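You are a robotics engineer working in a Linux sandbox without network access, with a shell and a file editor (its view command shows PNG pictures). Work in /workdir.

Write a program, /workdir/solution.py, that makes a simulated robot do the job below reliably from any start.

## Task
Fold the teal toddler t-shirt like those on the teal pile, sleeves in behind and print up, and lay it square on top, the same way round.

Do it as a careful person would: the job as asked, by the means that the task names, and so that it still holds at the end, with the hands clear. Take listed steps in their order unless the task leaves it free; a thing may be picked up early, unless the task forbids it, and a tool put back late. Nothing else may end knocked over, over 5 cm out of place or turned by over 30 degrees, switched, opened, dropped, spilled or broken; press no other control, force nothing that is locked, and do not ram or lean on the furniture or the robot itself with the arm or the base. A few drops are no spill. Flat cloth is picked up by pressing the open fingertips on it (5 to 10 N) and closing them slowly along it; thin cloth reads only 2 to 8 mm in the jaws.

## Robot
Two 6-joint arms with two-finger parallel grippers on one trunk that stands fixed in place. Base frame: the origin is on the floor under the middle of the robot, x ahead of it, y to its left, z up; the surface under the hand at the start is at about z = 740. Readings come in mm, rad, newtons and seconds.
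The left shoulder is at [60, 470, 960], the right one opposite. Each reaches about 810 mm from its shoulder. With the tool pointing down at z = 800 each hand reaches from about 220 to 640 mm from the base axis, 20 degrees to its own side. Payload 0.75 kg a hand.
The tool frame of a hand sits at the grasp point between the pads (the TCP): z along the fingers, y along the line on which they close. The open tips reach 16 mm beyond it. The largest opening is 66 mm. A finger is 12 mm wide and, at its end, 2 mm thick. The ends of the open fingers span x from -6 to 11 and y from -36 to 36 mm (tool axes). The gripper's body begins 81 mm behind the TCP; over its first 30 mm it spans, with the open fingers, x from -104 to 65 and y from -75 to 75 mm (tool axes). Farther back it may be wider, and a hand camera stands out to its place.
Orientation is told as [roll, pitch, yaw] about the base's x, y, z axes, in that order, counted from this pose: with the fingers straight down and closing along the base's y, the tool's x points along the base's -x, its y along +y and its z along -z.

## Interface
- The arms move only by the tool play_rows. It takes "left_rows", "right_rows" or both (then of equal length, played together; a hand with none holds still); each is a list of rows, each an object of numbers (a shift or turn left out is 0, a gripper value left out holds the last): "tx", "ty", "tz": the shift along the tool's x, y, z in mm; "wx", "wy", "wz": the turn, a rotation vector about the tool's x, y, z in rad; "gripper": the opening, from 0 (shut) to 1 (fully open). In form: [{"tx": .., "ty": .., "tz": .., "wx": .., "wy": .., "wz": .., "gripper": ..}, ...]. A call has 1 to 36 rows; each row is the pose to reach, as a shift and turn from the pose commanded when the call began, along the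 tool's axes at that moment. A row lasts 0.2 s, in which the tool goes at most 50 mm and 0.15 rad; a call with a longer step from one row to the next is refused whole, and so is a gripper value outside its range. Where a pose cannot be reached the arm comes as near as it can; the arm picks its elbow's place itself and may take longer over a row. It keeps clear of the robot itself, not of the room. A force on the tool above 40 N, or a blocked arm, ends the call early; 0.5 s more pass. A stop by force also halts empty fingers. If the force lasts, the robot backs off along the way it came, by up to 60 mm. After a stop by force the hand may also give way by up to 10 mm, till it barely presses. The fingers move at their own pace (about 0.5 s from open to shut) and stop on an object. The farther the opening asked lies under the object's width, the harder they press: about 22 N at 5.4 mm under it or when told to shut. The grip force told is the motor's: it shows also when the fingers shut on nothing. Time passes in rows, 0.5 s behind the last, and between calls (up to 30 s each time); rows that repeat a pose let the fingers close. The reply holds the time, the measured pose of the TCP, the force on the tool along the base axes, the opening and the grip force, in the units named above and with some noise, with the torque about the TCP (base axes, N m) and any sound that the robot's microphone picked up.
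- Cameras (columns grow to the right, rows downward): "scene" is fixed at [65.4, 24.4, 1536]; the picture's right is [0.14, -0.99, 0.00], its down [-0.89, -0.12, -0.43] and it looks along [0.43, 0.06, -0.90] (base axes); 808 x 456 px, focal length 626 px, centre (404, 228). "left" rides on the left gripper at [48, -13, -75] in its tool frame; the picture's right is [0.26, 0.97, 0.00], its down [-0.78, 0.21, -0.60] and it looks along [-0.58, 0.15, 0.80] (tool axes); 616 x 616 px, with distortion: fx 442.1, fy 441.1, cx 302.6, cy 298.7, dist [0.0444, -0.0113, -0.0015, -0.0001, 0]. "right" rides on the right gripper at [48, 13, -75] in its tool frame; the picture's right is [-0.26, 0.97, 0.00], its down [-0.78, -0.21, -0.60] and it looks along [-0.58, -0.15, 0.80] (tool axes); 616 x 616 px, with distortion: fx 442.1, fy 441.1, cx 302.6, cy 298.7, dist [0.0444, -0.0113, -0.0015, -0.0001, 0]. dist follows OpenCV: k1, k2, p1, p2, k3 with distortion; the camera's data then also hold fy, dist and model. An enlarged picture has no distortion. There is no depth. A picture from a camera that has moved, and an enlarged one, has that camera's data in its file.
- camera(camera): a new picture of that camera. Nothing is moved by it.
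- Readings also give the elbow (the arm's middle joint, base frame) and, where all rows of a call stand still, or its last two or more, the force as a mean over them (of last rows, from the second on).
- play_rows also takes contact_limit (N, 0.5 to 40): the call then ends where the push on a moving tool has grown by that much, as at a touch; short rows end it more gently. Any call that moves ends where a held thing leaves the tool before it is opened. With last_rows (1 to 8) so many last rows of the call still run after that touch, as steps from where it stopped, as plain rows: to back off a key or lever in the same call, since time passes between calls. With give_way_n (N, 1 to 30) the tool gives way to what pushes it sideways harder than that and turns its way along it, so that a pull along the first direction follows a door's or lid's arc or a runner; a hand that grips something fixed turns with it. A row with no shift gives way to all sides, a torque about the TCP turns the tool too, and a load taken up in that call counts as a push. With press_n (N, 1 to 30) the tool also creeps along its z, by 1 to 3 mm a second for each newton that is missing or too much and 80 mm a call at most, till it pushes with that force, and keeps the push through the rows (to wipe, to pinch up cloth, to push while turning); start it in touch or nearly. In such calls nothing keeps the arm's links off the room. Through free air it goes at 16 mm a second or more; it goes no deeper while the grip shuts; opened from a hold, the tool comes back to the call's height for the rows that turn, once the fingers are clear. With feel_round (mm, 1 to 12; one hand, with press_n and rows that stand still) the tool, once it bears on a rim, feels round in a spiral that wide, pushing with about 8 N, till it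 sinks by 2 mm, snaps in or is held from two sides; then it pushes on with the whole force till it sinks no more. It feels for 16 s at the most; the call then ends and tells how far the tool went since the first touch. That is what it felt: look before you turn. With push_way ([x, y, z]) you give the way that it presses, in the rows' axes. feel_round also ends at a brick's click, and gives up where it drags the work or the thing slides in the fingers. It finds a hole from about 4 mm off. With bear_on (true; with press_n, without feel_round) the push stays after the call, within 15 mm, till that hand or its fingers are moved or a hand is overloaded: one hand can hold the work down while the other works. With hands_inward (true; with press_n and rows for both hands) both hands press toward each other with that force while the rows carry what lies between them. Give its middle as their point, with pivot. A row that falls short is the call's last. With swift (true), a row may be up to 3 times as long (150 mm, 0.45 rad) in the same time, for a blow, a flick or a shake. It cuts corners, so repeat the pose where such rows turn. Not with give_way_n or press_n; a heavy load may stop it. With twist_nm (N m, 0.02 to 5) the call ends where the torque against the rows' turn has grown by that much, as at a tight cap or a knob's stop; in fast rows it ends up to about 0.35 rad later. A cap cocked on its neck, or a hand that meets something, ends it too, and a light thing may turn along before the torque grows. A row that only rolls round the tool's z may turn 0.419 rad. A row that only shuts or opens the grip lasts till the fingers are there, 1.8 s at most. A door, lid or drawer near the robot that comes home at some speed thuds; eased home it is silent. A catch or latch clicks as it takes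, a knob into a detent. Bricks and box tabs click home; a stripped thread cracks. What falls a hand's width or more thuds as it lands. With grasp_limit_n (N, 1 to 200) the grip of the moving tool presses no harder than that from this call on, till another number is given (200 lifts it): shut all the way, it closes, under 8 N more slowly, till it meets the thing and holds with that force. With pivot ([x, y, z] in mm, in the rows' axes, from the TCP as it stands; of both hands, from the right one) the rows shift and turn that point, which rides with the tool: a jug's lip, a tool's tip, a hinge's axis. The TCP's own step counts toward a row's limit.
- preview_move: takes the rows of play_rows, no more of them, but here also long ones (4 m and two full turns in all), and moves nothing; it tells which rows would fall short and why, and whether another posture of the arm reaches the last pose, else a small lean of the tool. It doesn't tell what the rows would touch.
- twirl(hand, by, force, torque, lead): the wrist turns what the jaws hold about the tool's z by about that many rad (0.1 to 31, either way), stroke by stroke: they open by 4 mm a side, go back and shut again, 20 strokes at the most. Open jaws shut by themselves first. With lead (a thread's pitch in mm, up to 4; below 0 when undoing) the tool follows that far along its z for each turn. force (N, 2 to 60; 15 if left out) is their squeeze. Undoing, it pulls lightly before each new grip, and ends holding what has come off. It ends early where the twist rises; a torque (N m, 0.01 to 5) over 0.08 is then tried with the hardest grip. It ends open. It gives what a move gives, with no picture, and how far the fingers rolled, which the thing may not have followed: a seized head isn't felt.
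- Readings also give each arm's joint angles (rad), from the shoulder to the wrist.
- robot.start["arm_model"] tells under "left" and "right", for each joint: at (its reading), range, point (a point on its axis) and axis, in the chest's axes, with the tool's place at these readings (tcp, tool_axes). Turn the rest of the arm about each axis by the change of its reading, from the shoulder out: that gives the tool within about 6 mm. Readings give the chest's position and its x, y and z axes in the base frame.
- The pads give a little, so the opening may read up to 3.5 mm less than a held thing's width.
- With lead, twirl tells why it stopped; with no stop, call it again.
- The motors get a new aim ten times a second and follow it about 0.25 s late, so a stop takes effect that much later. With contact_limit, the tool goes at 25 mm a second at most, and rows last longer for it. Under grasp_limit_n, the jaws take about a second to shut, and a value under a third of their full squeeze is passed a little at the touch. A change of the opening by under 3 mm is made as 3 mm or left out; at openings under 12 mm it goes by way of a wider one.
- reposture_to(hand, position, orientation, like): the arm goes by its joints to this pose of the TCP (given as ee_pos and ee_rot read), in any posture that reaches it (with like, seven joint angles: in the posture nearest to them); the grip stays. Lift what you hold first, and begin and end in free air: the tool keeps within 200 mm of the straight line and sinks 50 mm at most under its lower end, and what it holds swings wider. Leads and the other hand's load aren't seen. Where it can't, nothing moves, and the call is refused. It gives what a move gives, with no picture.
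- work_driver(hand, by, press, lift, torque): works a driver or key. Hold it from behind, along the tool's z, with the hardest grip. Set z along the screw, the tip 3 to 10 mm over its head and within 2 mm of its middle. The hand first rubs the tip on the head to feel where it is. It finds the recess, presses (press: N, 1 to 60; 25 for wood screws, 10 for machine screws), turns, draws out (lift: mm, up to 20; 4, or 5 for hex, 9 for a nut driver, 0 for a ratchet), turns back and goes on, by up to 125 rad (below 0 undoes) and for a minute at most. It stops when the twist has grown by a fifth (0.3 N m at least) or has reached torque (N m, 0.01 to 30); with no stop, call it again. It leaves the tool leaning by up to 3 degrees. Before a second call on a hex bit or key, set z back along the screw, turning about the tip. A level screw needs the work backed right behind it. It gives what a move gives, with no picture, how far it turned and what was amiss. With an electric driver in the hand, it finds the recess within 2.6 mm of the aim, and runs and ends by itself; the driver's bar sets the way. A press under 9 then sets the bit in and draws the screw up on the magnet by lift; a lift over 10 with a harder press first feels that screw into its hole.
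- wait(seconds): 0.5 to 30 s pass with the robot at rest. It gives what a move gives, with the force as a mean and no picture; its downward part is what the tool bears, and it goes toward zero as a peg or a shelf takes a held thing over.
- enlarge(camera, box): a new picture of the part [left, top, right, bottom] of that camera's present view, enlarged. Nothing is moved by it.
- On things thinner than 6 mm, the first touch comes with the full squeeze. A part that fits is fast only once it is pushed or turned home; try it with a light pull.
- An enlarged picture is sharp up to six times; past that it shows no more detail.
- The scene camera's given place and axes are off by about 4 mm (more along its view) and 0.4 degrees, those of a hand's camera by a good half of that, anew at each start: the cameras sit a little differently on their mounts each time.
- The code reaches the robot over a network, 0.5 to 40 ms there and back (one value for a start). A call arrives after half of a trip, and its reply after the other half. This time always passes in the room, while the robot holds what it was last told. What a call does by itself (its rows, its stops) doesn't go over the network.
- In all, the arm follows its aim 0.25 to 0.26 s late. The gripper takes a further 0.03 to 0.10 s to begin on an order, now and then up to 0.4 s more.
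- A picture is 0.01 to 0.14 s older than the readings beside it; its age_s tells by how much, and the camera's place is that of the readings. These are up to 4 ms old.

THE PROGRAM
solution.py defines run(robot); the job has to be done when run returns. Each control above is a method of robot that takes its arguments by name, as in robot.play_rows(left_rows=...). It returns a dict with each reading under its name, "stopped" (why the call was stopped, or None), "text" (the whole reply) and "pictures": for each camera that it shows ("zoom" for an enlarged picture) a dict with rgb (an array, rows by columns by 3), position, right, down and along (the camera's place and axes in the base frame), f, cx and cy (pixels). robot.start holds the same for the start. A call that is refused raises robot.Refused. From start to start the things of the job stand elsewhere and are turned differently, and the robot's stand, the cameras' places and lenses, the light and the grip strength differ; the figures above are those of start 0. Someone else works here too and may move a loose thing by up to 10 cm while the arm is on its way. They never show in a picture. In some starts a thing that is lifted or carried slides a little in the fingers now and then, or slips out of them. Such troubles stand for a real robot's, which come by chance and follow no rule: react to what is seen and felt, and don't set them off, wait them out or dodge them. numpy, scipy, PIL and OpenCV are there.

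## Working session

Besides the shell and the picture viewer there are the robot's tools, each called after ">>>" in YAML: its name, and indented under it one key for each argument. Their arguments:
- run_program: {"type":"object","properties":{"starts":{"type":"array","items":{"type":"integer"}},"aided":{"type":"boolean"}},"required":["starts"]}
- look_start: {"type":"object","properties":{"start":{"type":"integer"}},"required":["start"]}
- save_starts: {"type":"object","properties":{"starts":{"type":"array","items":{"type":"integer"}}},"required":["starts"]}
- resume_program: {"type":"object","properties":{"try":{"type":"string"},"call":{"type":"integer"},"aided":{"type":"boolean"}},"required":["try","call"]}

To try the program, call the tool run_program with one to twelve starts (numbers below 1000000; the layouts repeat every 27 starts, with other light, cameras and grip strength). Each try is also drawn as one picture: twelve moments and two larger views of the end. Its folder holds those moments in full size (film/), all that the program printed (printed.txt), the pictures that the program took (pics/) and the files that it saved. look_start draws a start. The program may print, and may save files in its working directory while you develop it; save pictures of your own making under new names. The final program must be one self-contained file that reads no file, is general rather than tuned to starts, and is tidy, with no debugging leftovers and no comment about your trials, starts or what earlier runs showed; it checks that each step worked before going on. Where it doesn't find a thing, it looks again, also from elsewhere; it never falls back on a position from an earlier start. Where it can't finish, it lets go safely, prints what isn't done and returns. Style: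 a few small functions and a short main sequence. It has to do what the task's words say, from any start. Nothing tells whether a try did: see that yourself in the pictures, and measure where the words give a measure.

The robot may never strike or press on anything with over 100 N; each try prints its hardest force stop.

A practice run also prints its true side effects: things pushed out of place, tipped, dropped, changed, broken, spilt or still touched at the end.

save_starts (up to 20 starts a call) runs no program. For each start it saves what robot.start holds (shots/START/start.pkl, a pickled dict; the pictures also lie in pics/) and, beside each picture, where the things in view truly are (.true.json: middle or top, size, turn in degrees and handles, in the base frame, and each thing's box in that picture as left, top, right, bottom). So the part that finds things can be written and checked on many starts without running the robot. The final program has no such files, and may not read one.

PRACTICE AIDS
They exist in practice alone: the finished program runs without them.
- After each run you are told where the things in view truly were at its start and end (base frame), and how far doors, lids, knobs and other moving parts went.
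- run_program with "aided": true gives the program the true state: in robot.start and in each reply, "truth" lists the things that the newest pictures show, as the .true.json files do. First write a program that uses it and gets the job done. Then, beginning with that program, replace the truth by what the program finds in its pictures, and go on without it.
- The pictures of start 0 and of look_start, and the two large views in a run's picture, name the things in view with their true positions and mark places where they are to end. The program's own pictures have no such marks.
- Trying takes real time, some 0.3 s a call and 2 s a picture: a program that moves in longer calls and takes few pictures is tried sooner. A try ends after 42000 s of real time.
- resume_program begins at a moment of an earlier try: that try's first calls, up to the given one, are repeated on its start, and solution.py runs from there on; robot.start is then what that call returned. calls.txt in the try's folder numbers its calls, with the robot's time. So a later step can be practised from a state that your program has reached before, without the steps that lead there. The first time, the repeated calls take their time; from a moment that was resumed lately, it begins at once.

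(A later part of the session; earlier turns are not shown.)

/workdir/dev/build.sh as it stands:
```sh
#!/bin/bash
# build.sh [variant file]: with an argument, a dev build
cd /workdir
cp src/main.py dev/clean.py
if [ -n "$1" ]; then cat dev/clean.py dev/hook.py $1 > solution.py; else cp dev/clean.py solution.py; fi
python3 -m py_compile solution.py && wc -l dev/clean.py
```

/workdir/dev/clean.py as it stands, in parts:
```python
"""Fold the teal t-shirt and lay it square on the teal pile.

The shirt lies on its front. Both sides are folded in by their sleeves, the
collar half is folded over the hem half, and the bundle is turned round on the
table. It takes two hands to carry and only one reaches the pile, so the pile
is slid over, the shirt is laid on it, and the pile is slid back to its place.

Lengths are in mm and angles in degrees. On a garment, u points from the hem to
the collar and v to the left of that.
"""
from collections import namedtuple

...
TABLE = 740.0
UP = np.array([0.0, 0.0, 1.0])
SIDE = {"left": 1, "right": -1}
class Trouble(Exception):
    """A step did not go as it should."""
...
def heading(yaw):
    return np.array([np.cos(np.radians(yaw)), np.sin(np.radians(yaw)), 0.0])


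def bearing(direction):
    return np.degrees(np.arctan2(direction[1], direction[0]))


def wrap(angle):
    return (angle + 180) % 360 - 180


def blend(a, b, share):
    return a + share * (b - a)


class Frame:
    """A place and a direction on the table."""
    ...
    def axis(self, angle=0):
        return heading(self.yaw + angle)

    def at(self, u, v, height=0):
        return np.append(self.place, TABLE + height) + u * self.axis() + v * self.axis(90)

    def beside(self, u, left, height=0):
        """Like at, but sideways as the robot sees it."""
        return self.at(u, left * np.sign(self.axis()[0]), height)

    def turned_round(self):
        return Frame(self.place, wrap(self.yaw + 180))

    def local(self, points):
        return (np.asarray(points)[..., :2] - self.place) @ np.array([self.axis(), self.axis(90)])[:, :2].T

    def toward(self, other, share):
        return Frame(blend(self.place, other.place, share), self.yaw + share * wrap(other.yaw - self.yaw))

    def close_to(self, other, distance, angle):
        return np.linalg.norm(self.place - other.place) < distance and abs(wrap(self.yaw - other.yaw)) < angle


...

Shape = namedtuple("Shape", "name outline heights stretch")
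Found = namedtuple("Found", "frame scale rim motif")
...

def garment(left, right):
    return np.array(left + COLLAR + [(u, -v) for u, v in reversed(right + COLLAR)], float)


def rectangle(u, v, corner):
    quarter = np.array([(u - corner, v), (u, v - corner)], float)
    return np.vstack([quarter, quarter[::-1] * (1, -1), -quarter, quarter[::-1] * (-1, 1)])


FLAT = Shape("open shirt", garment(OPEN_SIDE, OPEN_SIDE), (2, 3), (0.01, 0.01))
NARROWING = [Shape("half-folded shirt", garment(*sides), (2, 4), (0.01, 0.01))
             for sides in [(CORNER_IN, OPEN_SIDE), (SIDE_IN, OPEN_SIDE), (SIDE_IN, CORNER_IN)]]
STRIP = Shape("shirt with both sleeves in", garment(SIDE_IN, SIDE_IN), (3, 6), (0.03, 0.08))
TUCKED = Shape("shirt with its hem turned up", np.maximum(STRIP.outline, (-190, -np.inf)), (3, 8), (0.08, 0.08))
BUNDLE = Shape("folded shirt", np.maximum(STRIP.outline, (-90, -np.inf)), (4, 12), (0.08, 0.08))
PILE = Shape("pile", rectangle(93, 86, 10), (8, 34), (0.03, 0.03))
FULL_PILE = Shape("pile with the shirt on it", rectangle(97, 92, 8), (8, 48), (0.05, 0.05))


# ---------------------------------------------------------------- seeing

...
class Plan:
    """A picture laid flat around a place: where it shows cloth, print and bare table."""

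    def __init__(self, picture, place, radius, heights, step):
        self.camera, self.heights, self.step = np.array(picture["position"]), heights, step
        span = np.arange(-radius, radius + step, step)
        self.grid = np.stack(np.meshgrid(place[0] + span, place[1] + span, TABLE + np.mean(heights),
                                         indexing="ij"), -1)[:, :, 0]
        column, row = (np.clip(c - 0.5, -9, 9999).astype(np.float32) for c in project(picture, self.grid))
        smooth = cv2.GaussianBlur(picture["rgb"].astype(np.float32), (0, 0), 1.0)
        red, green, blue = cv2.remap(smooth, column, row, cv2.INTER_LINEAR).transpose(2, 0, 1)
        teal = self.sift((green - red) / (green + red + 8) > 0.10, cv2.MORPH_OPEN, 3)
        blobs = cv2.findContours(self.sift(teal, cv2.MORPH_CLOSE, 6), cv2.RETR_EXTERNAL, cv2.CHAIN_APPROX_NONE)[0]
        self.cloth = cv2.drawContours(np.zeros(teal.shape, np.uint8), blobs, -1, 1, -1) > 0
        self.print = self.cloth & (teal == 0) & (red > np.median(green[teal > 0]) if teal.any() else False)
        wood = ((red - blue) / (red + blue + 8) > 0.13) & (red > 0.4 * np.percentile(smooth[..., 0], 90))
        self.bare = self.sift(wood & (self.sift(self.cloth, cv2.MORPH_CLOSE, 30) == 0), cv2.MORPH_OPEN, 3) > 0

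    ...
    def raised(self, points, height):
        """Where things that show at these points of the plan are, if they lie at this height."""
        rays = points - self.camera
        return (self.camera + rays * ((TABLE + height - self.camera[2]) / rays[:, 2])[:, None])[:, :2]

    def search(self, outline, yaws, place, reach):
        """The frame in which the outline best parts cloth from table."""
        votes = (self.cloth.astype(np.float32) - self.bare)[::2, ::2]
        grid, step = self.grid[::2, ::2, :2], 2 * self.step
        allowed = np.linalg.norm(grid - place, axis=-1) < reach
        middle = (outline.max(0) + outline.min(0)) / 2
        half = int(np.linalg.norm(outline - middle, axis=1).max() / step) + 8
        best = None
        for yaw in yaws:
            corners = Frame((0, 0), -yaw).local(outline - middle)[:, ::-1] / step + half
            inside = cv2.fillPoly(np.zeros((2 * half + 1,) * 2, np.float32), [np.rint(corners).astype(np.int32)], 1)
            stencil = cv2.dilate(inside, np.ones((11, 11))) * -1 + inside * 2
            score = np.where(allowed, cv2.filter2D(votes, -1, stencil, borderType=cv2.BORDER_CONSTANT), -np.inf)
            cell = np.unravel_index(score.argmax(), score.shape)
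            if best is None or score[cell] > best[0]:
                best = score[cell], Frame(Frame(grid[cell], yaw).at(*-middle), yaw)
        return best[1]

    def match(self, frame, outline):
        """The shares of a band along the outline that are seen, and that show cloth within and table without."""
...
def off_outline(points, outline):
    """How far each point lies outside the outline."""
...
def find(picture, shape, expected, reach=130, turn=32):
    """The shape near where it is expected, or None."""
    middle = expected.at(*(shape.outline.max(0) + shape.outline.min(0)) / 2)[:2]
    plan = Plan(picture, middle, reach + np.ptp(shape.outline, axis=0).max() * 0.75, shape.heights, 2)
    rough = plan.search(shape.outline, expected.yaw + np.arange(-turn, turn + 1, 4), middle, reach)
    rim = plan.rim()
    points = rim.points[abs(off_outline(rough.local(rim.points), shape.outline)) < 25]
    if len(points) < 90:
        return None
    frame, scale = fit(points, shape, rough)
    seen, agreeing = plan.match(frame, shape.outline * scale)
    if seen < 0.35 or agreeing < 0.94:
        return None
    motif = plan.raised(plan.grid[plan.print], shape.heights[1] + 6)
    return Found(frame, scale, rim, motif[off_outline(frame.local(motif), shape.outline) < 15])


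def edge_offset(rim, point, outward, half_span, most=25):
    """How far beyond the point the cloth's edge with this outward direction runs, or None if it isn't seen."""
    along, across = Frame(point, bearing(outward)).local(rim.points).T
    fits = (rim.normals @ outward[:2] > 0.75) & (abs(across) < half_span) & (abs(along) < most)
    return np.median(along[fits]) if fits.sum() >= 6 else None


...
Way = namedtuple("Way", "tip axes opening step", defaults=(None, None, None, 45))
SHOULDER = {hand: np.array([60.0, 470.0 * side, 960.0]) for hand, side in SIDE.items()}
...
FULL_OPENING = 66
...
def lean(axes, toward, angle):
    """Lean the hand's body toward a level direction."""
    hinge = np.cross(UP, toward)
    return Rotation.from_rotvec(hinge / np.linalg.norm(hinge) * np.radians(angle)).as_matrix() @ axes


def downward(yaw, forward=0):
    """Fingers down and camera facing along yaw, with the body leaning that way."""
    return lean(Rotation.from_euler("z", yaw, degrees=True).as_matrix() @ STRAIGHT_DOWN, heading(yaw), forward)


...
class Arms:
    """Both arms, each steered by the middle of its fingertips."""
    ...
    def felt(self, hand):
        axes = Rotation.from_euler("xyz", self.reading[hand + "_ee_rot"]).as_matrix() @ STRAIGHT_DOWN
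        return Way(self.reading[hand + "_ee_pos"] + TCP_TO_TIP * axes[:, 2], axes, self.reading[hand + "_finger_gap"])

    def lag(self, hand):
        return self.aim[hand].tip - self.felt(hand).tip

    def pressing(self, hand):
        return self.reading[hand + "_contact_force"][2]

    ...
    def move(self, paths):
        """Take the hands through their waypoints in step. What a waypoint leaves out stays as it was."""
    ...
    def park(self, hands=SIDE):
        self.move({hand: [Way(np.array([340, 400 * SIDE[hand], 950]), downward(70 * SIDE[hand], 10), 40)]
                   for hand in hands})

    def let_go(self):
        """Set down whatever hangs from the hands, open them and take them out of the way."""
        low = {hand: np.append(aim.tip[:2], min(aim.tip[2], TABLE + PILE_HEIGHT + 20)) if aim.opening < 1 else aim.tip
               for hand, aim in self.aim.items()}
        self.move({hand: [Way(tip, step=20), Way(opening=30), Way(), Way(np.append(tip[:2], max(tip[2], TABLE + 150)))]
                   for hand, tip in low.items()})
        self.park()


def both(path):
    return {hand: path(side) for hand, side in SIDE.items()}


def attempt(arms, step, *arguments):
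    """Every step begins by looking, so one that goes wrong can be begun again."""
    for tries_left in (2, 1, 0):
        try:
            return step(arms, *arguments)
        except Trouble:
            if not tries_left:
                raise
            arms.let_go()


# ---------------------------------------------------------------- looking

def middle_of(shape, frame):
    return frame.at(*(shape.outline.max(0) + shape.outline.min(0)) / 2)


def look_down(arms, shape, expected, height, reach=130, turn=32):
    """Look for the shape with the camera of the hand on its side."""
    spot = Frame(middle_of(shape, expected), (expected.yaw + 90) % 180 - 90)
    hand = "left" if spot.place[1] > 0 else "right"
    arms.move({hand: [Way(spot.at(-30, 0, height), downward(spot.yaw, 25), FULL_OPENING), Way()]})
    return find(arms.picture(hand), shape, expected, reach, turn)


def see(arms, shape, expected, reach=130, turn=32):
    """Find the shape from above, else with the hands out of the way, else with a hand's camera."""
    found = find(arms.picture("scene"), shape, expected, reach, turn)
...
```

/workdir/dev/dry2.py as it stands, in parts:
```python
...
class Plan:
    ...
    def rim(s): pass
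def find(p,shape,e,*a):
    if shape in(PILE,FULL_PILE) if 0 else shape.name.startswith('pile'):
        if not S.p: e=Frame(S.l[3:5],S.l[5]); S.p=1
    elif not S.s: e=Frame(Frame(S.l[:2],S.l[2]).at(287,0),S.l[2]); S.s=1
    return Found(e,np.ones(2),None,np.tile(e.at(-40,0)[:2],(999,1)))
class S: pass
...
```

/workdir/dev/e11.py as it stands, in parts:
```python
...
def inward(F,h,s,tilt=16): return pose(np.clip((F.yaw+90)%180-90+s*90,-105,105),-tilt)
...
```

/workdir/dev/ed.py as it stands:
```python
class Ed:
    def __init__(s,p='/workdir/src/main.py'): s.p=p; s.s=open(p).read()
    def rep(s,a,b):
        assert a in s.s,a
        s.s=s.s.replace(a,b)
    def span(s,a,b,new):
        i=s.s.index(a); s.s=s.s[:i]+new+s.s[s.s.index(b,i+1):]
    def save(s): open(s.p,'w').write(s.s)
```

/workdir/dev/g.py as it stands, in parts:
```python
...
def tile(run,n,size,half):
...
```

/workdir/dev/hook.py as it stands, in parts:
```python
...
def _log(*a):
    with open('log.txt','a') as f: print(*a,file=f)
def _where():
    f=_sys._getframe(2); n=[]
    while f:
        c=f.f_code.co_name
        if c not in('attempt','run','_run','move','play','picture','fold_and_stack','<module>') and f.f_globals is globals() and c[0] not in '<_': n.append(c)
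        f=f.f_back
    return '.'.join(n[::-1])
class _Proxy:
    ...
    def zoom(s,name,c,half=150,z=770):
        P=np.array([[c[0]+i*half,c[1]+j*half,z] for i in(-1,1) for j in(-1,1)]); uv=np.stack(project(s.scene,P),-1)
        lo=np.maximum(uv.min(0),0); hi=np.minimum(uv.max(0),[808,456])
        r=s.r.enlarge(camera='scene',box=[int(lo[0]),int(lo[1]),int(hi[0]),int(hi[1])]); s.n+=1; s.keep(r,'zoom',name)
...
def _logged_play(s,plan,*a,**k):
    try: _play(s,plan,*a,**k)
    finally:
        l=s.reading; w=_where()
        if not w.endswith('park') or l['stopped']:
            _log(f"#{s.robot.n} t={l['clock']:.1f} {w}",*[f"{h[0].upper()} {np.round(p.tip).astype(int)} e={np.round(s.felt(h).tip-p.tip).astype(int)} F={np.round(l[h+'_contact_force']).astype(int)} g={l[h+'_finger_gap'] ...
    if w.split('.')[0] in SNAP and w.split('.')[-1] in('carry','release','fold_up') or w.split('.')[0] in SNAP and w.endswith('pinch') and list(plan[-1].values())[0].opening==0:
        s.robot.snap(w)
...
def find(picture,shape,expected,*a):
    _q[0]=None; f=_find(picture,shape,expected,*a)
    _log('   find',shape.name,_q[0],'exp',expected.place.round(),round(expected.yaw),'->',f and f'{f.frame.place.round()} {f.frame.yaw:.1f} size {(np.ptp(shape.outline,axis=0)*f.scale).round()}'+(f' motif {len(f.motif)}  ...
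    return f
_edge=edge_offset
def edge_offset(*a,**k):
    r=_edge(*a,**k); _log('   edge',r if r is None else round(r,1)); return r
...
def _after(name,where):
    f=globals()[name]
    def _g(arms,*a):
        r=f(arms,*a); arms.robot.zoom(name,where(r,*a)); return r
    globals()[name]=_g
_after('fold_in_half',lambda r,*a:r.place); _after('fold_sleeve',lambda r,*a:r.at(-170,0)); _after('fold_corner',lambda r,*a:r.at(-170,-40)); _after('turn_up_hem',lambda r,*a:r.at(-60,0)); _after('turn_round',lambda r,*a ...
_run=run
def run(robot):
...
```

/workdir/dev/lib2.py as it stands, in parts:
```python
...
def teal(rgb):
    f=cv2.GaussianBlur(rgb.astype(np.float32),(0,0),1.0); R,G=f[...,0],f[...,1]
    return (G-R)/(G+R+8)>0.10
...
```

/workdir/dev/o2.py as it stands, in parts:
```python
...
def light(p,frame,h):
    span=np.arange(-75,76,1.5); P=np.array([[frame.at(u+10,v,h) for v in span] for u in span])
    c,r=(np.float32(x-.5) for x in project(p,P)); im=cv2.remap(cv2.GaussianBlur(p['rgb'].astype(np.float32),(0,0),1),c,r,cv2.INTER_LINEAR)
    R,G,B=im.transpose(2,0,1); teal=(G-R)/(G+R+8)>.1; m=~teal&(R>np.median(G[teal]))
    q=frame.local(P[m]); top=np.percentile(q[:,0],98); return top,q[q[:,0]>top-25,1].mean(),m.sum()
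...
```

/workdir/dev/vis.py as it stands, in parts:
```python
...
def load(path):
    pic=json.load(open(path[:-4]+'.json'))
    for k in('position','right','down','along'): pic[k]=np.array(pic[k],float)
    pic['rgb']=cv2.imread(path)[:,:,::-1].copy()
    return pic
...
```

```bash
cd /workdir; python3 - <<'E'
import pickle,glob,numpy as np
for d in ['032_start165','032_start173']:
    last=None
    for f in sorted(glob.glob(f'/workdir/runs/{d}/[0-9]*_s_*.pkl')):
        s=[t for t in pickle.load(open(f,'rb')).get('truth',[]) if 'neck' in t]
        if not s: continue
        s=s[0]; c=np.array(s['corners'])
        if last is not None and abs(c-last).max()<3: continue
        last=c
        print(f.split('/')[-1][:40].ljust(40),s['corners'],s['neck'],s['centre'],np.linalg.norm(c[:,:2]-np.roll(c[:,:2],1,0),axis=1).round(),s['top_z'],s['lies_open'])
E
ls shots/0/pics; cat shots/0/pics/*scene.true.json
```

```text
002_s_centre.see.pkl                     [[220.0, -191.0, 742.0], [520.0, -291.0, 743.0], [551.0, 168.0, 743.0], [241.0, 110.0, 742.0]] [614.0, -67.0, 742.0] [435.0, -54.0, 742.0] [302. 316. 460. 315.] 748.0 1.0
010_s_centre.see.pkl                     [[254.0, 135.0, 742.0], [263.0, -166.0, 742.0], [563.0, -238.0, 743.0], [560.0, 222.0, 742.0]] [640.0, -8.0, 742.0] [462.0, -10.0, 742.0] [318. 301. 309. 460.] 748.0 1.0
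021_s_fold_corner.fold_in.see.pkl        [[252.0, -155.0, 742.0], [548.0, -244.0, 743.0], [650.0, 46.0, 742.0], [514.0, 212.0, 742.0]] [636.0, -5.0, 742.0] [456.0, -14.0, 744.0] [451. 309. 307. 215.] 770.0 0.93
032_s_fold_sleeve.fold_in.see.pkl        [[252.0, -155.0, 742.0], [560.0, -234.0, 742.0], [621.0, 84.0, 744.0], [256.0, 69.0, 752.0]] [633.0, -2.0, 742.0] [456.0, -28.0, 744.0] [224. 318. 324. 365.] 764.0 0.81
043_s_fold_corner.fold_in.see.pkl        [[248.0, 63.0, 751.0], [252.0, -77.0, 752.0], [522.0, -218.0, 742.0], [621.0, 82.0, 746.0]] [631.0, -6.0, 742.0] [450.0, -22.0, 746.0] [373. 140. 305. 316.] 765.0 0.69
054_s_fold_sleeve.fold_in.see.pkl        [[248.0, 63.0, 751.0], [252.0, -79.0, 750.0], [613.0, -94.0, 748.0], [621.0, 78.0, 746.0]] [628.0, -10.0, 742.0] [450.0, -5.0, 747.0] [373. 142. 361. 172.] 768.0 0.56
060_s_centre.see.pkl                     [[279.0, 59.0, 751.0], [282.0, -83.0, 750.0], [647.0, -93.0, 750.0], [647.0, 80.0, 746.0]] [658.0, -8.0, 742.0] [480.0, -8.0, 746.0] [369. 142. 365. 173.] 760.0 0.57
073_s_fold_in_half.fold_up.see.pkl       [[465.0, 87.0, 752.0], [471.0, -91.0, 761.0], [642.0, -94.0, 748.0], [644.0, 78.0, 746.0]] [654.0, -9.0, 742.0] [548.0, -6.0, 751.0] [179. 178. 171. 172.] 778.0 0.31
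079_s_turn_round.see.pkl                 [[301.0, 137.0, 752.0], [316.0, -48.0, 762.0], [478.0, -44.0, 750.0], [479.0, 128.0, 747.0]] [489.0, 41.0, 742.0] [384.0, 44.0, 751.0] [178. 186. 162. 172.] 774.0 0.31
083_s_turn_round.see.pkl                 [[285.0, -25.0, 751.0], [473.0, -36.0, 757.0], [490.0, 125.0, 748.0], [320.0, 149.0, 747.0]] [408.0, 148.0, 742.0] [389.0, 44.0, 750.0] [177. 188. 162. 172.] 771.0 0.3
087_s_turn_round.see.pkl                 [[263.0, 62.0, 745.0], [431.0, 7.0, 753.0], [463.0, 193.0, 756.0], [303.0, 228.0, 747.0]] [272.0, 148.0, 742.0] [374.0, 119.0, 750.0] [171. 177. 189. 164.] 770.0 0.31
103_s_snap.lay_on_pile.take_end.pinch.pk [[270.0, 60.0, 746.0], [423.0, 14.0, 745.0], [453.0, 198.0, 741.0], [312.0, 228.0, 746.0]] [279.0, 148.0, 742.0] [379.0, 119.0, 750.0] [173. 160. 186. 144.] 773.0 0.28
105_s_snap.lay_on_pile.carry.pkl         [[290.0, 67.0, 823.0], [338.0, 25.0, 954.0], [372.0, 214.0, 936.0], [344.0, 235.0, 820.0]] [355.0, 149.0, 786.0] [346.0, 130.0, 896.0] [176.  64. 192.  35.] 990.0 0.1
107_s_snap.lay_on_pile.carry.pkl         [[394.0, -204.0, 837.0], [440.0, -241.0, 968.0], [445.0, -36.0, 838.0], [427.0, -31.0, 841.0]] [452.0, -115.0, 803.0] [438.0, -136.0, 911.0] [176.  59. 205.  19.] 1008.0 0.09
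109_s_snap.lay_on_pile.carry.pkl         [[273.0, -51.0, 793.0], [274.0, -238.0, 803.0], [434.0, -233.0, 784.0], [426.0, -40.0, 763.0]] [446.0, -132.0, 772.0] [340.0, -140.0, 793.0] [153. 187. 160. 193.] 817.0 0.3
111_s_snap.lay_on_pile.release.pkl       [[260.0, -51.0, 793.0], [254.0, -234.0, 795.0], [434.0, -235.0, 781.0], [427.0, -41.0, 762.0]] [446.0, -133.0, 769.0] [339.0, -141.0, 793.0] [167. 183. 180. 194.] 812.0 0.32
002_s_centre.see.pkl                     [[225.0, 256.0, 742.0], [239.0, -45.0, 742.0], [549.0, -110.0, 743.0], [527.0, 350.0, 743.0]] [617.0, 124.0, 742.0] [437.0, 115.0, 742.0] [316. 301. 317. 461.] 748.0 1.0
010_s_centre.see.pkl                     [[253.0, -132.0, 742.0], [556.0, -226.0, 742.0], [564.0, 233.0, 743.0], [275.0, 168.0, 743.0]] [639.0, 2.0, 742.0] [463.0, 7.0, 742.0] [301. 317. 459. 296.] 755.0 1.0
020_s_fold_corner.fold_in.see.pkl        [[247.0, -124.0, 742.0], [537.0, -232.0, 742.0], [655.0, 51.0, 742.0], [552.0, 240.0, 742.0]] [638.0, 1.0, 742.0] [460.0, 6.0, 743.0] [475. 309. 307. 215.] 765.0 0.97
031_s_fold_sleeve.fold_in.see.pkl        [[247.0, -125.0, 742.0], [551.0, -222.0, 742.0], [628.0, 93.0, 746.0], [267.0, 96.0, 753.0]] [635.0, 6.0, 742.0] [459.0, -13.0, 744.0] [222. 319. 324. 361.] 771.0 0.8
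042_s_fold_corner.fold_in.see.pkl        [[255.0, -49.0, 752.0], [516.0, -205.0, 742.0], [630.0, 91.0, 746.0], [265.0, 95.0, 753.0]] [635.0, 3.0, 742.0] [457.0, -5.0, 746.0] [144. 304. 317. 365.] 771.0 0.68
053_s_fold_sleeve.fold_in.see.pkl        [[254.0, -45.0, 743.0], [620.0, -84.0, 743.0], [630.0, 90.0, 746.0], [265.0, 95.0, 753.0]] [634.0, 2.0, 742.0] [459.0, 9.0, 747.0] [140. 368. 174. 365.] 770.0 0.56
059_s_centre.see.pkl                     [[286.0, 83.0, 752.0], [283.0, -62.0, 754.0], [645.0, -83.0, 743.0], [648.0, 90.0, 745.0]] [655.0, 4.0, 742.0] [481.0, 3.0, 746.0] [362. 145. 363. 173.] 765.0 0.57
073_s_fold_in_half.fold_up.see.pkl       [[469.0, 98.0, 750.0], [470.0, -94.0, 768.0], [640.0, -90.0, 750.0], [649.0, 90.0, 745.0]] [656.0, 3.0, 742.0] [548.0, 2.0, 751.0] [180. 192. 170. 180.] 775.0 0.32
079_s_turn_round.see.pkl                 [[306.0, 149.0, 750.0], [306.0, -44.0, 764.0], [476.0, -42.0, 748.0], [486.0, 141.0, 747.0]] [492.0, 53.0, 742.0] [385.0, 52.0, 750.0] [180. 193. 170. 183.] 774.0 0.32
083_s_turn_round.see.pkl                 [[280.0, -26.0, 749.0], [466.0, -49.0, 765.0], [483.0, 126.0, 747.0], [304.0, 152.0, 746.0]] [390.0, 150.0, 742.0] [382.0, 44.0, 750.0] [180. 187. 176. 181.] 772.0 0.31
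087_s_turn_round.see.pkl                 [[254.0, 48.0, 745.0], [430.0, 13.0, 747.0], [462.0, 199.0, 764.0], [287.0, 225.0, 747.0]] [260.0, 134.0, 742.0] [365.0, 121.0, 750.0] [180. 179. 189. 177.] 769.0 0.31
117_s_snap.lay_on_pile.take_end.pinch.pk [[261.0, 53.0, 746.0], [420.0, 24.0, 746.0], [447.0, 208.0, 740.0], [301.0, 232.0, 747.0]] [269.0, 141.0, 742.0] [372.0, 125.0, 750.0] [183. 162. 186. 148.] 773.0 0.29
119_s_snap.lay_on_pile.carry.pkl         [[288.0, 72.0, 841.0], [340.0, 31.0, 948.0], [356.0, 236.0, 855.0], [340.0, 241.0, 813.0]] [350.0, 154.0, 773.0] [344.0, 136.0, 888.0] [177.  66. 206.  17.] 990.0 0.1
121_s_snap.lay_on_pile.carry.pkl         [[388.0, -50.0, 856.0], [420.0, -190.0, 834.0], [482.0, -205.0, 964.0], [438.0, -8.0, 830.0]] [471.0, -87.0, 790.0] [449.0, -110.0, 904.0] [ 65. 144.  64. 202.] 1007.0 0.11
123_s_snap.lay_on_pile.carry.pkl         [[273.0, -67.0, 809.0], [316.0, -248.0, 790.0], [467.0, -207.0, 764.0], [423.0, -26.0, 781.0]] [462.0, -114.0, 773.0] [352.0, -142.0, 794.0] [156. 186. 156. 186.] 820.0 0.31
125_s_snap.lay_on_pile.release.pkl       [[241.0, -73.0, 791.0], [288.0, -246.0, 800.0], [465.0, -210.0, 773.0], [411.0, -21.0, 780.0]] [458.0, -115.0, 780.0] [346.0, -143.0, 793.0] [178. 179. 181. 197.] 813.0 0.34
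000_left.json
000_left.png
000_left.true.json
000_right.json
000_right.png
000_right.true.json
000_scene.json
000_scene.png
000_scene.true.json
{"time_s": 0.0, "things": [{"name": "teal toddler t-shirt", "centre": [439.0, 89.0, 742.0], "corners": [[215.0, -33.0, 742.0], [508.0, -153.0, 743.0], [570.0, 303.0, 743.0], [256.0, 265.0, 743.0]], "top_z": 748.0, "own_corners": [[215.0, -33.0, 742.0], [256.0, 265.0, 743.0], [570.0, 303.0, 743.0], [508.0, -153.0, 743.0]], "lies_open": 1.0, "neck": [617.0, 64.0, 742.0], "box": [246, 116, 576, 405]}, {"name": "folded teal t-shirt", "centre": [377.0, -301.0, 770.0], "size": [180.0, 199.0, 20.0], "yaw": -104.0, "tilt": 0, "foot_top_z": [760.0, 781.0], "box": [615, 235, 768, 393]}, {"name": "folded teal t-shirt", "centre": [381.0, -298.0, 750.0], "size": [180.0, 199.0, 20.0], "yaw": -107.0, "tilt": 0, "foot_top_z": [737.0, 762.0], "box": [604, 257, 726, 391]}]}
```

```bash
cd /workdir; cat > /tmp/e.py <<'E'
import sys; sys.path.insert(0,'dev')
from ed import Ed
e=Ed()
e.span('"""Fold the teal','from collections','''"""Fold the teal t-shirt and lay it square on the teal pile.

The shirt lies on its front. Each side is folded in by its hem corner and its
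sleeve, the hem is folded up to the collar, and the bundle is turned round on
the table. It takes two hands to carry and only one reaches the pile, so the
pile is slid over, the shirt is laid on it, and the pile is slid back.

Lengths are in mm and angles in degrees. On a garment, u points from the hem to
the collar and v to the left of that.
"""
''')
e.span('Shape = namedtuple','def garment','''Shape = namedtuple("Shape", "name outline heights stretch printed", defaults=(False,))
Found = namedtuple("Found", "shape frame scale agreement rim")
Rim = namedtuple("Rim", "points normals")

PILE_HEIGHT = 41
HEM, NECK = -287, 98
OPEN_SIDE = [(HEM, 150), (-54, 150), (-70, 188), (10, 238), (21, 229), (68, 142)]
CORNER_IN = [(HEM + 6, 78), (-140, 102), (-68, 126), (-77, 165), (0, 226), (12, 221), (62, 138)]
SIDE_IN = [(HEM + 6, 76), (-190, 90), (88, 89)]
COLLAR = [(101, 62), (112, 50), (102, 32), (NECK, 12)]


''')
e.span('FLAT = Shape','# ---------------------------------------------------------------- seeing','''FLAT = Shape("open shirt", garment(OPEN_SIDE, OPEN_SIDE), (2, 3), (0.01, 0.01))
NARROWING = [Shape("half-folded shirt", garment(*sides), (2, 4), (0.01, 0.01))
             for sides in [(CORNER_IN, OPEN_SIDE), (SIDE_IN, OPEN_SIDE), (SIDE_IN, CORNER_IN)]]
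STRIP = Shape("shirt with both sleeves in", garment(SIDE_IN, SIDE_IN), (3, 6), (0.03, 0.08))
BUNDLE = Shape("folded shirt", garment(*[[(-100, 92), SIDE_IN[-1]]] * 2), (4, 12), (0.08, 0.08))
PILE = Shape("pile", rectangle(93, 86, 10), (8, 34), (0.03, 0.03), printed=True)
FULL_PILE = Shape("pile with the shirt on it", rectangle(99, 92, 8), (8, 48), (0.05, 0.05), printed=True)


''')
e.rep("""        self.print = self.cloth & (teal == 0) & (red > np.median(green[teal > 0]) if teal.any() else False)
""","""        self.light = (teal == 0) & (red > (np.median(green[teal > 0]) if teal.any() else 255))
""")
e.rep('''"""A picture laid flat around a place: where it shows cloth, print and bare table."""''','''"""A picture laid flat around a place: where it shows cloth, bare table and anything light."""''')
e.rep('''    def search(self,''','''    def motif(self, frame):
        """The (u, v) of the print on a folded shirt that lies in this frame."""
        points = frame.local(self.raised(self.grid[self.light], self.heights[1] + 8))
        return points[(abs(points) < 65).all(1)]

    def search(self,''')
e.span('    seen, agreeing = plan.match','def edge_offset','''    seen, agreement = plan.match(frame, shape.outline * scale)
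    if seen < 0.28 or agreement < 0.87 or shape.printed and len(plan.motif(frame)) < 150:
        return None
    return Found(shape, frame, scale, agreement, rim)


''')
e.rep('''def edge_offset(rim, point, outward, half_span, most=25):''','''def edge_offset(rim, point, outward, half_span):''')
e.rep("(abs(along) < most)","(abs(along) < 28)")
e.rep('''    middle = expected.at(*(shape.outline.max(0) + shape.outline.min(0)) / 2)[:2]
    plan''','''    middle = middle_of(shape, expected)[:2]
    plan''')
e.rep('''FLAT = Shape(''','''def middle_of(shape, frame):
    return frame.at(*(shape.outline.max(0) + shape.outline.min(0)) / 2)


FLAT = Shape(''')
e.rep('''    def turned_round(self):
        return Frame(self.place, wrap(self.yaw + 180))
''','''    def moved(self, u, v, turn=0):
        return Frame(self.at(u, v), wrap(self.yaw + turn))
''')
i=e.s.index('    def let_go(self):')
e.s=e.s[:i]+'''    def let_go(self):
        """Set down whatever hangs from the hands, open them and take them out of the way."""
        def path(aim):
            x, y, z = aim.tip
            low = np.clip(z, TABLE + 12, TABLE + PILE_HEIGHT + 20 if aim.opening < 1 else np.inf)
            return [Way(np.array([x, y, low]), step=20), Way(opening=30), Way(),
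                    Way(np.array([x, y, max(low, TABLE + 150)]))]

        for _ in range(3):
            try:
                self.move({hand: path(aim) for hand, aim in self.aim.items()})
                return self.park()
            except Trouble as trouble:
                print("While letting go:", trouble)


# ---------------------------------------------------------------- looking

def look_down(arms, shape, expected, height):
    """A picture of the shape's place from the hand on its side."""
    spot = Frame(middle_of(shape, expected), (expected.yaw + 90) % 180 - 90)
    hand = "left" if spot.place[1] > 0 else "right"
    arms.move({hand: [Way(spot.at(-30, 0, height), downward(spot.yaw, 25), FULL_OPENING), Way()]})
    return arms.picture(hand)


def views(arms, shape, expected):
    """Pictures from above, then with the hands out of the way, then from a hand."""
    yield arms.picture("scene")
    arms.park()
    yield arms.picture("scene")
    picture = look_down(arms, shape, expected, 300)
    arms.park()
    yield picture


def see(arms, shape, expected, reach=130, turn=32, otherwise=None):
    """Find the shape, or the other one if that fits clearly better."""
    for picture in views(arms, shape, expected):
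        found = find(picture, shape, expected, reach, turn)
        other = otherwise and find(picture, otherwise, expected, reach, turn)
        if other and (not found or other.agreement > found.agreement + 0.015):
            return other
        if found:
            return found
    raise Trouble(f"the {shape.name} is not to be seen")


def spot_pile(arms, shape, expected=None):
    """The pile's frame, seen closely by the right hand."""
    def closely(frame):
        return find(look_down(arms, shape, frame, 150), shape, frame)

    found = expected and closely(expected)
    for place in (430, -400), (430, -540), (430, -260), (330, -400), (520, -400), (360, -130):
        if not found:
            found = find(look_down(arms, shape, Frame(place, 0), 290), shape, Frame(place, 0), 200, 48)
            found = found and (closely(found.frame) or found)
    if not found:
        raise Trouble(f"the {shape.name} is not to be seen")
    return found.frame


def check_unmoved(arms, before):
    found = find(arms.picture("scene"), before.shape, before.frame)
    if found and not found.frame.close_to(before.frame, 20, 8):
        raise Trouble(f"the {before.shape.name} has been moved")


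def print_top(picture, pile):
    """The (u, v) of the print's top on the full pile, or None if it is hidden."""
    points = Plan(picture, pile.place, 130, FULL_PILE.heights, 2).motif(pile)
    if len(points) < 400:
        return None
    top = np.percentile(points[:, 0], 98)
    return np.array([top, points[points[:, 0] > top - 25, 1].mean()])


# ---------------------------------------------------------------- handling cloth

Hold = namedtuple("Hold", "edge outward flank axes bite")
Grasp = namedtuple("Grasp", "neck half_span lengths errors")

OVERHANG = 8
CREEP, TAUT, SPREAD = 6, 3, 6
LIGHT_PRESS = 9.5, 17


def check_held(arms, hands, least):
    if min(arms.felt(hand).opening for hand in hands) < least:
        raise Trouble("the cloth is not in the fingers")


def reach_of(hand, point):
    return np.linalg.norm((point - SHOULDER[hand])[:2])


def give_of(hand, point):
    """How far under the table to aim for a light press: the arm is softer the farther it reaches."""
    return np.clip((reach_of(hand, point) - 250) / 20, 6, 13)


def edge_shift(rim, hold):
    """The shift that takes a hold onto the cloth's edge and as far from the next edge as its flank says, or None."""
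    aside = hold.flank / np.linalg.norm(hold.flank)
    shift = aside * (edge_offset(rim, hold.edge + hold.flank - 24 * hold.outward, aside, 18) or 0)
    offset = edge_offset(rim, hold.edge + shift - 12 * aside, hold.outward, 25)
    return None if offset is None else shift + offset * hold.outward


def settled(rim, hold):
    shift = edge_shift(rim, hold)
    return hold if shift is None else hold._replace(edge=hold.edge + shift)


def press_lightly(arms, hands):
    """Let hands that touch the table rise or sink till they press enough to take cloth, yet can slide."""
    for _ in range(3):
        amiss = [hand for hand in hands if not LIGHT_PRESS[0] < arms.pressing(hand) < LIGHT_PRESS[1]]
        rise = {hand: 0.3 * give_of(hand, arms.aim[hand].tip) * np.sign(arms.pressing(hand) - np.mean(LIGHT_PRESS))
                for hand in amiss}
        arms.move({hand: [Way(arms.aim[hand].tip + rise[hand] * UP), Way()] for hand in amiss})


def pinch(arms, found, holds):
    """Press the open fingers down astride an edge and draw the outer one in. Returns how far off each hand was."""
    heights = found.shape.heights
    hover = (10 + 2 * heights[1]) * UP
    spot = {hand: hold.edge + hold.outward * (OVERHANG - hold.bite) / 2 for hand, hold in holds.items()}
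    arms.move({hand: [Way(spot[hand] + 70 * UP, hold.axes, hold.bite + OVERHANG), Way(spot[hand] + hover, step=25)]
               for hand, hold in holds.items()})
    check_unmoved(arms, found)
    errors = {}
    for hand, hold in holds.items():
        errors[hand] = edge_shift(Plan(arms.picture(hand), hold.edge, 90, heights, 1).rim(), hold)
        if errors[hand] is None:
            raise Trouble("the cloth's edge is not where it was")
        spot[hand] += errors[hand] + arms.lag(hand) * (1, 1, 0)
    arms.move({hand: [Way(tip + hover - 4 * UP), Way(tip - give_of(hand, tip) * UP, step=8), Way()]
               for hand, tip in spot.items()})
    press_lightly(arms, holds)
    arms.move({hand: [Way(arms.aim[hand].tip - hold.outward * (hold.bite + OVERHANG) / 2, opening=0, step=4.5), Way()]
               for hand, hold in holds.items()})
    check_held(arms, holds, 1)
    return errors


def facing_out(frame, side):
    """A hand that closes along the frame's u and leans away from the other hand."""
    return downward(np.clip((frame.yaw + 90) % 180 - 90 + side * 90, -97, 97), 16)


def take_end(arms, found, inset, bite, tilt):
    """Pinch both corners of the end opposite the collar. Pressing makes the hands creep inward."""
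    frame, back, holds = found.frame, found.frame.axis(180), {}
    u, half_width = found.shape.outline[0] * found.scale
    for hand, side in SIDE.items():
        aside = frame.beside(0, side) - frame.at(0, 0)
        flank = half_width + (edge_offset(found.rim, frame.beside(u + 24, side * half_width), aside, 18) or 0)
        v = min(flank, half_width + 8) - inset + CREEP
        axes = lean(facing_out(frame, side), back, tilt)
        holds[hand] = settled(found.rim, Hold(frame.beside(u, side * v), back, aside * (flank - v), axes, bite))
    errors = pinch(arms, found, holds)
    u, v = frame.local([hold.edge for hold in holds.values()]).T
    neck = NECK * found.scale[0]
    return Grasp(frame.moved(neck, v.mean()), np.ptp(v) / 2 - CREEP + TAUT, dict(zip(holds, neck - u - bite)), errors)


def carry(arms, grasp, frame, path, step=20):
    """Take the held end along a path: the (u, height) in the frame for a hand that is so far from the neck."""
    arms.move({hand: [Way(frame.beside(u, side * grasp.half_span, height) + grasp.errors[hand], facing_out(frame, side),
                          step=step) for u, height in path(grasp.lengths[hand])] for hand, side in SIDE.items()})
    check_held(arms, SIDE, 0.3)


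def release(arms, frame):
    """Open the fingers and draw them off the end that they held, along the frame's u."""
    def path(hand):
        clear = arms.aim[hand].tip + frame.beside(27, 5 * SIDE[hand]) - frame.at(0, 0)
        return [Way(opening=arms.felt(hand).opening + 18), Way(clear, step=13), Way(clear + 65 * UP)]

    arms.move({hand: path(hand) for hand in SIDE})
    arms.park()


def slide(arms, found, goal, spots):
    """Press the cloth at one spot for each hand (u, v, the hand's yaw) and take it along the table."""
    def way(hand, share, height=None, step=45):
        (u, v, yaw), frame = spots[hand], found.frame.toward(goal, share)
        tip = frame.at(u, v)
        offset = height * UP if height else SPREAD * frame.axis(yaw) - 0.85 * give_of(hand, tip) * UP
        return Way(tip + offset, downward(frame.yaw + yaw, 19), 50, step)

    travel = max(np.linalg.norm(way(hand, 1).tip - way(hand, 0).tip) for hand in spots)
    shares = np.linspace(0, 1, int(travel / 15 + abs(wrap(goal.yaw - found.frame.yaw)) / 15) + 2)[1:]
    arms.move({hand: [way(hand, 0, 90), way(hand, 0, 35, 30)] for hand in spots})
    check_unmoved(arms, found)
    arms.move({hand: [way(hand, 0, 8, 14), way(hand, 0, step=12), Way()] for hand in spots})
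    arms.move({hand: [way(hand, share) for share in shares] + [way(hand, 1, 20, 15), way(hand, 1, 90)]
               for hand in spots})
    arms.park()


# ---------------------------------------------------------------- moving the pile

def push_pile(arms, start, goal, back):
    """Push the pile along with the right hand's open fingers, which lean back from it by the given angle."""
    course = bearing(start.toward(goal, 0.5).local(goal.place))
    side = 90 * round(course / 90)
    depth = 84 if side % 180 else 93
    across = -np.clip(depth * np.tan(np.radians(course - side)), -45, 45)

    def way(share, gap, height, step):
        pile = start.toward(goal, share)
        facing = pile.moved(0, 0, side)
        axes = lean(downward(facing.yaw if side % 180 else pile.yaw), facing.axis(180), back)
        return Way(facing.at(-depth - 6 - gap, across, height), axes, FULL_OPENING, step)

    shares = np.linspace(0, 1, int(np.linalg.norm(goal.place - start.place) / 40) + 2)
    arms.move({"right": [way(0, 30, 140, 45), way(0, 30, 40, 30), way(0, 30, 10, 15)]})
    if arms.lag("right")[2] < -18:
        raise Trouble("the fingers have come down on the pile")
    arms.move({"right": [way(0, 0, 10, 10)] + [way(share, 0, 10, 20) for share in shares[1:]]
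               + [way(1, 25, 15, 15), way(1, 35, 150, 40)]})


class Pile:
    """The pile, and the place that it came from once it has been moved."""

    def __init__(self):
        self.frame, self.home, self.shape = None, None, PILE

    def spot(self, arms):
        self.frame = spot_pile(arms, self.shape, self.frame)

    def push(self, arms, goal):
        self.home = self.home or self.frame
        push_pile(arms, self.frame, goal, 0 if self.shape is PILE else 22)
        self.frame = goal

    def make_room(self, arms, shape, frame):
        """Push the pile aside if it lies where this shape is to go."""
        outline = np.array([frame.at(u, v) for u, v in shape.outline])
        sides = np.vstack([np.linspace(a, b, 12) for a, b in zip(outline, np.roll(outline, 1, 0))])
        self.frame = self.frame or spot_pile(arms, self.shape)
        room = off_outline(self.frame.local(sides), PILE.outline).min()
        if room < 25:
            self.spot(arms)
            self.push(arms, self.frame.moved(0, room - 50))
        arms.park()

    def fetch(self, arms):
        """Bring the pile to where both hands reach it."""
        for _ in range(3):
            self.spot(arms)
            place = np.array([np.clip(self.frame.place[0] - 60, 348, 360), -140])
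            self.push(arms, Frame(place, np.clip(wrap(bearing(place - self.frame.place) - 90), -5, 18)))
            arms.park()
            self.frame = see(arms, PILE, self.frame).frame
            if self.frame.close_to(Frame(place, 0), 35, 25):
                return
        raise Trouble("the pile has not come within reach")

    def put_back(self, arms):
        """The hand cannot get behind a pile that lies close to the robot, so such a pile is aimed a little wide."""
        x, y = self.home.place
        for _ in range(4):
            self.spot(arms)
            if self.frame.close_to(self.home, 32, 18):
                return
            self.push(arms, Frame((x + 12 * (x < 345), y), self.home.yaw))
        raise Trouble("it does not go where it is pushed")


# ---------------------------------------------------------------- the steps

Flap = namedtuple("Flap", "edge slant flank landing")

CORNER = Flap((HEM + 25, 150), 0, -25, (HEM + 30, 40))
SLEEVE = Flap((-38, 196), 36, 55, (-14, 0))
ARC = [(0, 0), (0.1, 0.42), (0.28, 0.82), (0.5, 1), (0.72, 0.82), (0.9, 0.38), (1, 0)]
HEM_WAY = 422
NECK_ON_PILE, PRINT_ON_PILE, PRINT_LEEWAY = 87, (20, 0), 10


def attempt(arms, step, *arguments):
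    """Every step begins by looking, so one that goes wrong can be begun again."""
    for tries_left in (2, 1, 0):
        try:
            return step(arms, *arguments)
        except Trouble:
            if not tries_left:
                raise
            arms.let_go()


def centre(arms, shape, shirt, pile, hem_x, grip):
    """Slide the shirt in front of the robot with its hem at this x, pressing it at grip (u, v) or short of it."""
    def spot(hand, side):
        u = grip[0]
        while u > HEM + 30 and reach_of(hand, found.frame.at(u, side * grip[1])) > 650:
            u -= 10
        return u, side * grip[1], side * 65

    for _ in range(4):
        found = see(arms, shape, shirt, 200, 40)
        shirt = Frame((hem_x - shape.outline[0, 0] * found.scale[0], 0), 0)
        if found.frame.close_to(shirt, 22, 5) and found.frame.place[0] > shirt.place[0] - 10:
            return found.frame
        pile.make_room(arms, shape, shirt)
        slide(arms, found, shirt, {hand: spot(hand, side) for hand, side in SIDE.items()})
    raise Trouble("the shirt has not come within reach")


def fold(arms, shirt, before, after, motion, *arguments):
    """Make a fold, again if need be, till the shirt has the shape that it should have after it."""
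    found, reason = see(arms, before, shirt), "the fold has not stayed"
    for _ in range(4):
        try:
            motion(arms, found, *arguments)
            found = see(arms, after, found.frame, otherwise=before)
        except Trouble as trouble:
            reason = trouble
            arms.let_go()
            found = see(arms, before, found.frame, otherwise=after)
        if found.shape is after:
            return found.frame
    raise Trouble(reason)


def fold_in(arms, found, hand, flap):
    """Take a flap by its edge, which may slant toward the hem, and lay it over on the shirt's back."""
    side, shirt = SIDE[hand], found.frame
    outward, along = shirt.axis(side * (90 + flap.slant)), shirt.axis(side * flap.slant)
    axes = lean(downward(bearing(along)), outward, 3)
    hold = settled(found.rim, Hold(shirt.at(*np.multiply(flap.edge, (1, side))), outward, flap.flank * along, axes, 26))
    error = pinch(arms, found, {hand: hold})[hand]
    start, end = hold.edge - hold.bite * outward + error, shirt.at(*np.multiply(flap.landing, (1, side))) + error
    arms.move({hand: [Way(blend(start, end, share) + (12 + 30 * high) * UP,
                          downward(shirt.yaw + side * flap.slant * (1 - 2 * share)), 0, 25) for share, high in ARC]})
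    check_held(arms, [hand], 0.3)
    clear = end - 35 * shirt.axis(side * (90 - flap.slant)) + 15 * UP
    arms.move({hand: [Way(opening=22), Way(clear, step=15), Way(clear + 60 * UP)]})
    arms.park([hand])


def fold_in_half(arms, found):
    """Lift the hem and lay it down below the collar."""
    grasp = take_end(arms, found, 15, 26, 2)
    carry(arms, grasp, grasp.neck, lambda length: [(blend(-length, length - HEM_WAY, share), 12 + 8 * share + 100 * high)
                                                   for share, high in ARC])
    release(arms, grasp.neck)


def turn_round(arms, bundle):
    """Draw the folded shirt near, then turn it in two strokes till its collar points to the robot."""
    near, ready = (385, 50), Frame((360, 122), 170)
    for _ in range(6):
        found = see(arms, BUNDLE, bundle, turn=44)
        yaw, turn = found.frame.yaw, wrap(ready.yaw - found.frame.yaw)
        if found.frame.close_to(ready, 35, 12):
            return found.frame
        if found.frame.place[0] > 480:
            bundle = Frame(near, yaw)
        else:
            bundle = Frame(near, yaw + turn / 2) if abs(turn) > 100 else ready
        angle = 90 - wrap(bundle.yaw - yaw) / 2 - yaw
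        u, v, _ = 64 * heading(angle)
        slide(arms, found, bundle, {"left": (u, v, angle - 28), "right": (-u, -v, angle - 152)})
    raise Trouble("the shirt has not turned round")


def lifting(length):
    return [(-length, 15), (15 - length, 0.45 * length), (45 - length, 0.8 * length), (70 - length, length + 81)]


def draping(length):
    return [(u, PILE_HEIGHT + height) for u, height in
            [(12, length + 40), (12, length - 4), (0, length - 12), (25 - length, 22), (-length, 16)]]


def lay_on_pile(arms, bundle, pile):
    """Lift the shirt by its fold and lay it on the pile from the collar onward, which turns its print up."""
    before = see(arms, PILE, pile.frame)
    grasp = take_end(arms, see(arms, BUNDLE, bundle), 20, 32, 8)
    carry(arms, grasp, grasp.neck, lifting)
    now = find(arms.picture("scene"), PILE, before.frame)
    pile.frame = before.frame if not now or now.frame.close_to(before.frame, 10, 5) else now.frame
    neck = pile.frame.moved(NECK_ON_PILE, 0)
    for tries_left in (2, 1, 0):
        carry(arms, grasp, neck, lambda length: draping(length)[:1] * 3, 15)
        carry(arms, grasp, neck, draping, 15)
        top = print_top(arms.picture("scene"), pile.frame)
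        if not tries_left or top is None or np.linalg.norm(top - PRINT_ON_PILE) < PRINT_LEEWAY:
            break
        carry(arms, grasp, neck, lambda length: draping(length)[::-1], 15)
        neck = neck.moved(*np.clip(PRINT_ON_PILE - top, -25, 25))
    pile.shape = FULL_PILE
    release(arms, neck.moved(0, 0, 180))


def check_square(arms, pile):
    outside = off_outline(pile.frame.local(see(arms, FULL_PILE, pile.frame).rim.points), FULL_PILE.outline)
    if np.sum((outside > 22) & (outside < 45)) > 5:
        raise Trouble("it sticks out over the pile's edge")


def fold_and_stack(arms, pile):
    arms.park()
    shirt = attempt(arms, centre, FLAT, Frame((520, 50), 0), pile, 258, (-45, 115))
    stages, flaps = [FLAT, *NARROWING, STRIP], [(hand, flap) for hand in SIDE for flap in (CORNER, SLEEVE)]
    for before, after, (hand, flap) in zip(stages, stages[1:], flaps):
        shirt = fold(arms, shirt, before, after, fold_in, hand, flap)
    shirt = attempt(arms, centre, STRIP, shirt, pile, 286, (-90, 62))
    shirt = fold(arms, shirt, STRIP, BUNDLE, fold_in_half)
    shirt = attempt(arms, turn_round, shirt)
    attempt(arms, pile.fetch)
    attempt(arms, lay_on_pile, shirt, pile)
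    check_square(arms, pile)


def run(robot):
    arms, pile = Arms(robot), Pile()
    try:
        fold_and_stack(arms, pile)
    except Trouble as trouble:
        print("The shirt is not folded neatly on the pile:", trouble)
        arms.let_go()
    try:
        if pile.home:
            attempt(arms, pile.put_back)
    except Trouble as trouble:
        print("The pile is not back in its place:", trouble)
    arms.let_go()
'''
e.save()
# dev hook
h=Ed('/workdir/dev/hook.py')
h.rep("+(f' motif {len(f.motif)} {f.frame.local(f.motif).mean(0).round()}' if len(f.motif)>50 else ''))",")")
h.span("_after('fold_in_half'","_run=run","""_fold=fold
def fold(arms,shirt,before,after,*a):
    r=_fold(arms,shirt,before,after,*a)
    if after is STRIP: arms.robot.zoom('strip',r.at(-90,0),210)
    if after is BUNDLE: arms.robot.zoom('fold_in_half',r.place)
    return r
_after('turn_round',lambda r,*a:r.place); _after('lay_on_pile',lambda r,b,p:p.frame.place)
_top=print_top
def print_top(*a):
    r=_top(*a); _log('   top',r if r is None else r.round()); return r
_motif=Plan.motif
def _logged_motif(s,*a):
    r=_motif(s,*a); _log('   motif',len(r)); return r
Plan.motif=_logged_motif
""")
h.rep("'fold_and_stack','<module>')","'fold_and_stack','fold','views','closely','<module>')")
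h.rep("in('carry','release','fold_up') or","in('carry',) and len(plan)>3 or")
h.save()
d=Ed('/workdir/dev/dry2.py')
d.rep("return Found(e,np.ones(2),None,np.tile(e.at(-40,0)[:2],(999,1)))","return Found(shape,e,np.ones(2),1,Rim(np.zeros((1,2)),None))\nprint_top=lambda *a:np.array([20.,12])")
d.save()
E
python3 /tmp/e.py; dev/build.sh; time python3 dev/dry2.py
```

```text
768 dev/clean.py
0 207 {'left plate': (11.6, '72lay_on_pile.release')}
1 208 {'left lean': (-0.5, '71lay_on_pile.carry'), 'left plate': (11.6, '72lay_on_pile.release'), 'right plate': (11.6, '72lay_on_pile.release')}
2 209 {'left plate': (11.6, '72lay_on_pile.release')}
3 212 {'left lean': (1.5, '71lay_on_pile.carry'), 'left plate': (11.6, '72lay_on_pile.release'), 'right plate': (11.6, '72lay_on_pile.release')}
4 208 {'left lean': (3.1, '71lay_on_pile.carry'), 'left plate': (11.6, '72lay_on_pile.release'), 'right plate': (11.6, '72lay_on_pile.release')}
5 210 {'left plate': (11.6, '72lay_on_pile.release')}
6 212 {'left plate': (11.6, '72lay_on_pile.release')}
7 218 {'left plate': (11.6, '75lay_on_pile.release')}
8 208 {'left plate': (11.6, '72lay_on_pile.release'), 'right plate': (11.6, '72lay_on_pile.release')}
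9 211 {'left plate': (11.6, '72lay_on_pile.release')}
10 210 {'left plate': (11.6, '72lay_on_pile.release')}
11 209 {'left plate': (11.6, '72lay_on_pile.release')}
12 210 {'left plate': (11.6, '72lay_on_pile.release')}
13 200 {'left lean': (0.7, '66lay_on_pile.carry'), 'left plate': (11.6, '67lay_on_pile.release'), 'right plate': (11.6, '67lay_on_pile.release')}
20 212 {'left plate': (11.6, '72lay_on_pile.release')}
21 214 {'left lean': (-0.5, '74lay_on_pile.carry'), 'left plate': (11.6, '75lay_on_pile.release'), 'right plate': (11.6, '75lay_on_pile.release')}
22 214 {'left plate': (11.6, '72lay_on_pile.release')}
23 216 {'left plate': (11.6, '75lay_on_pile.release')}
real	0m18.039s
user	0m17.747s
sys	0m0.164s
```

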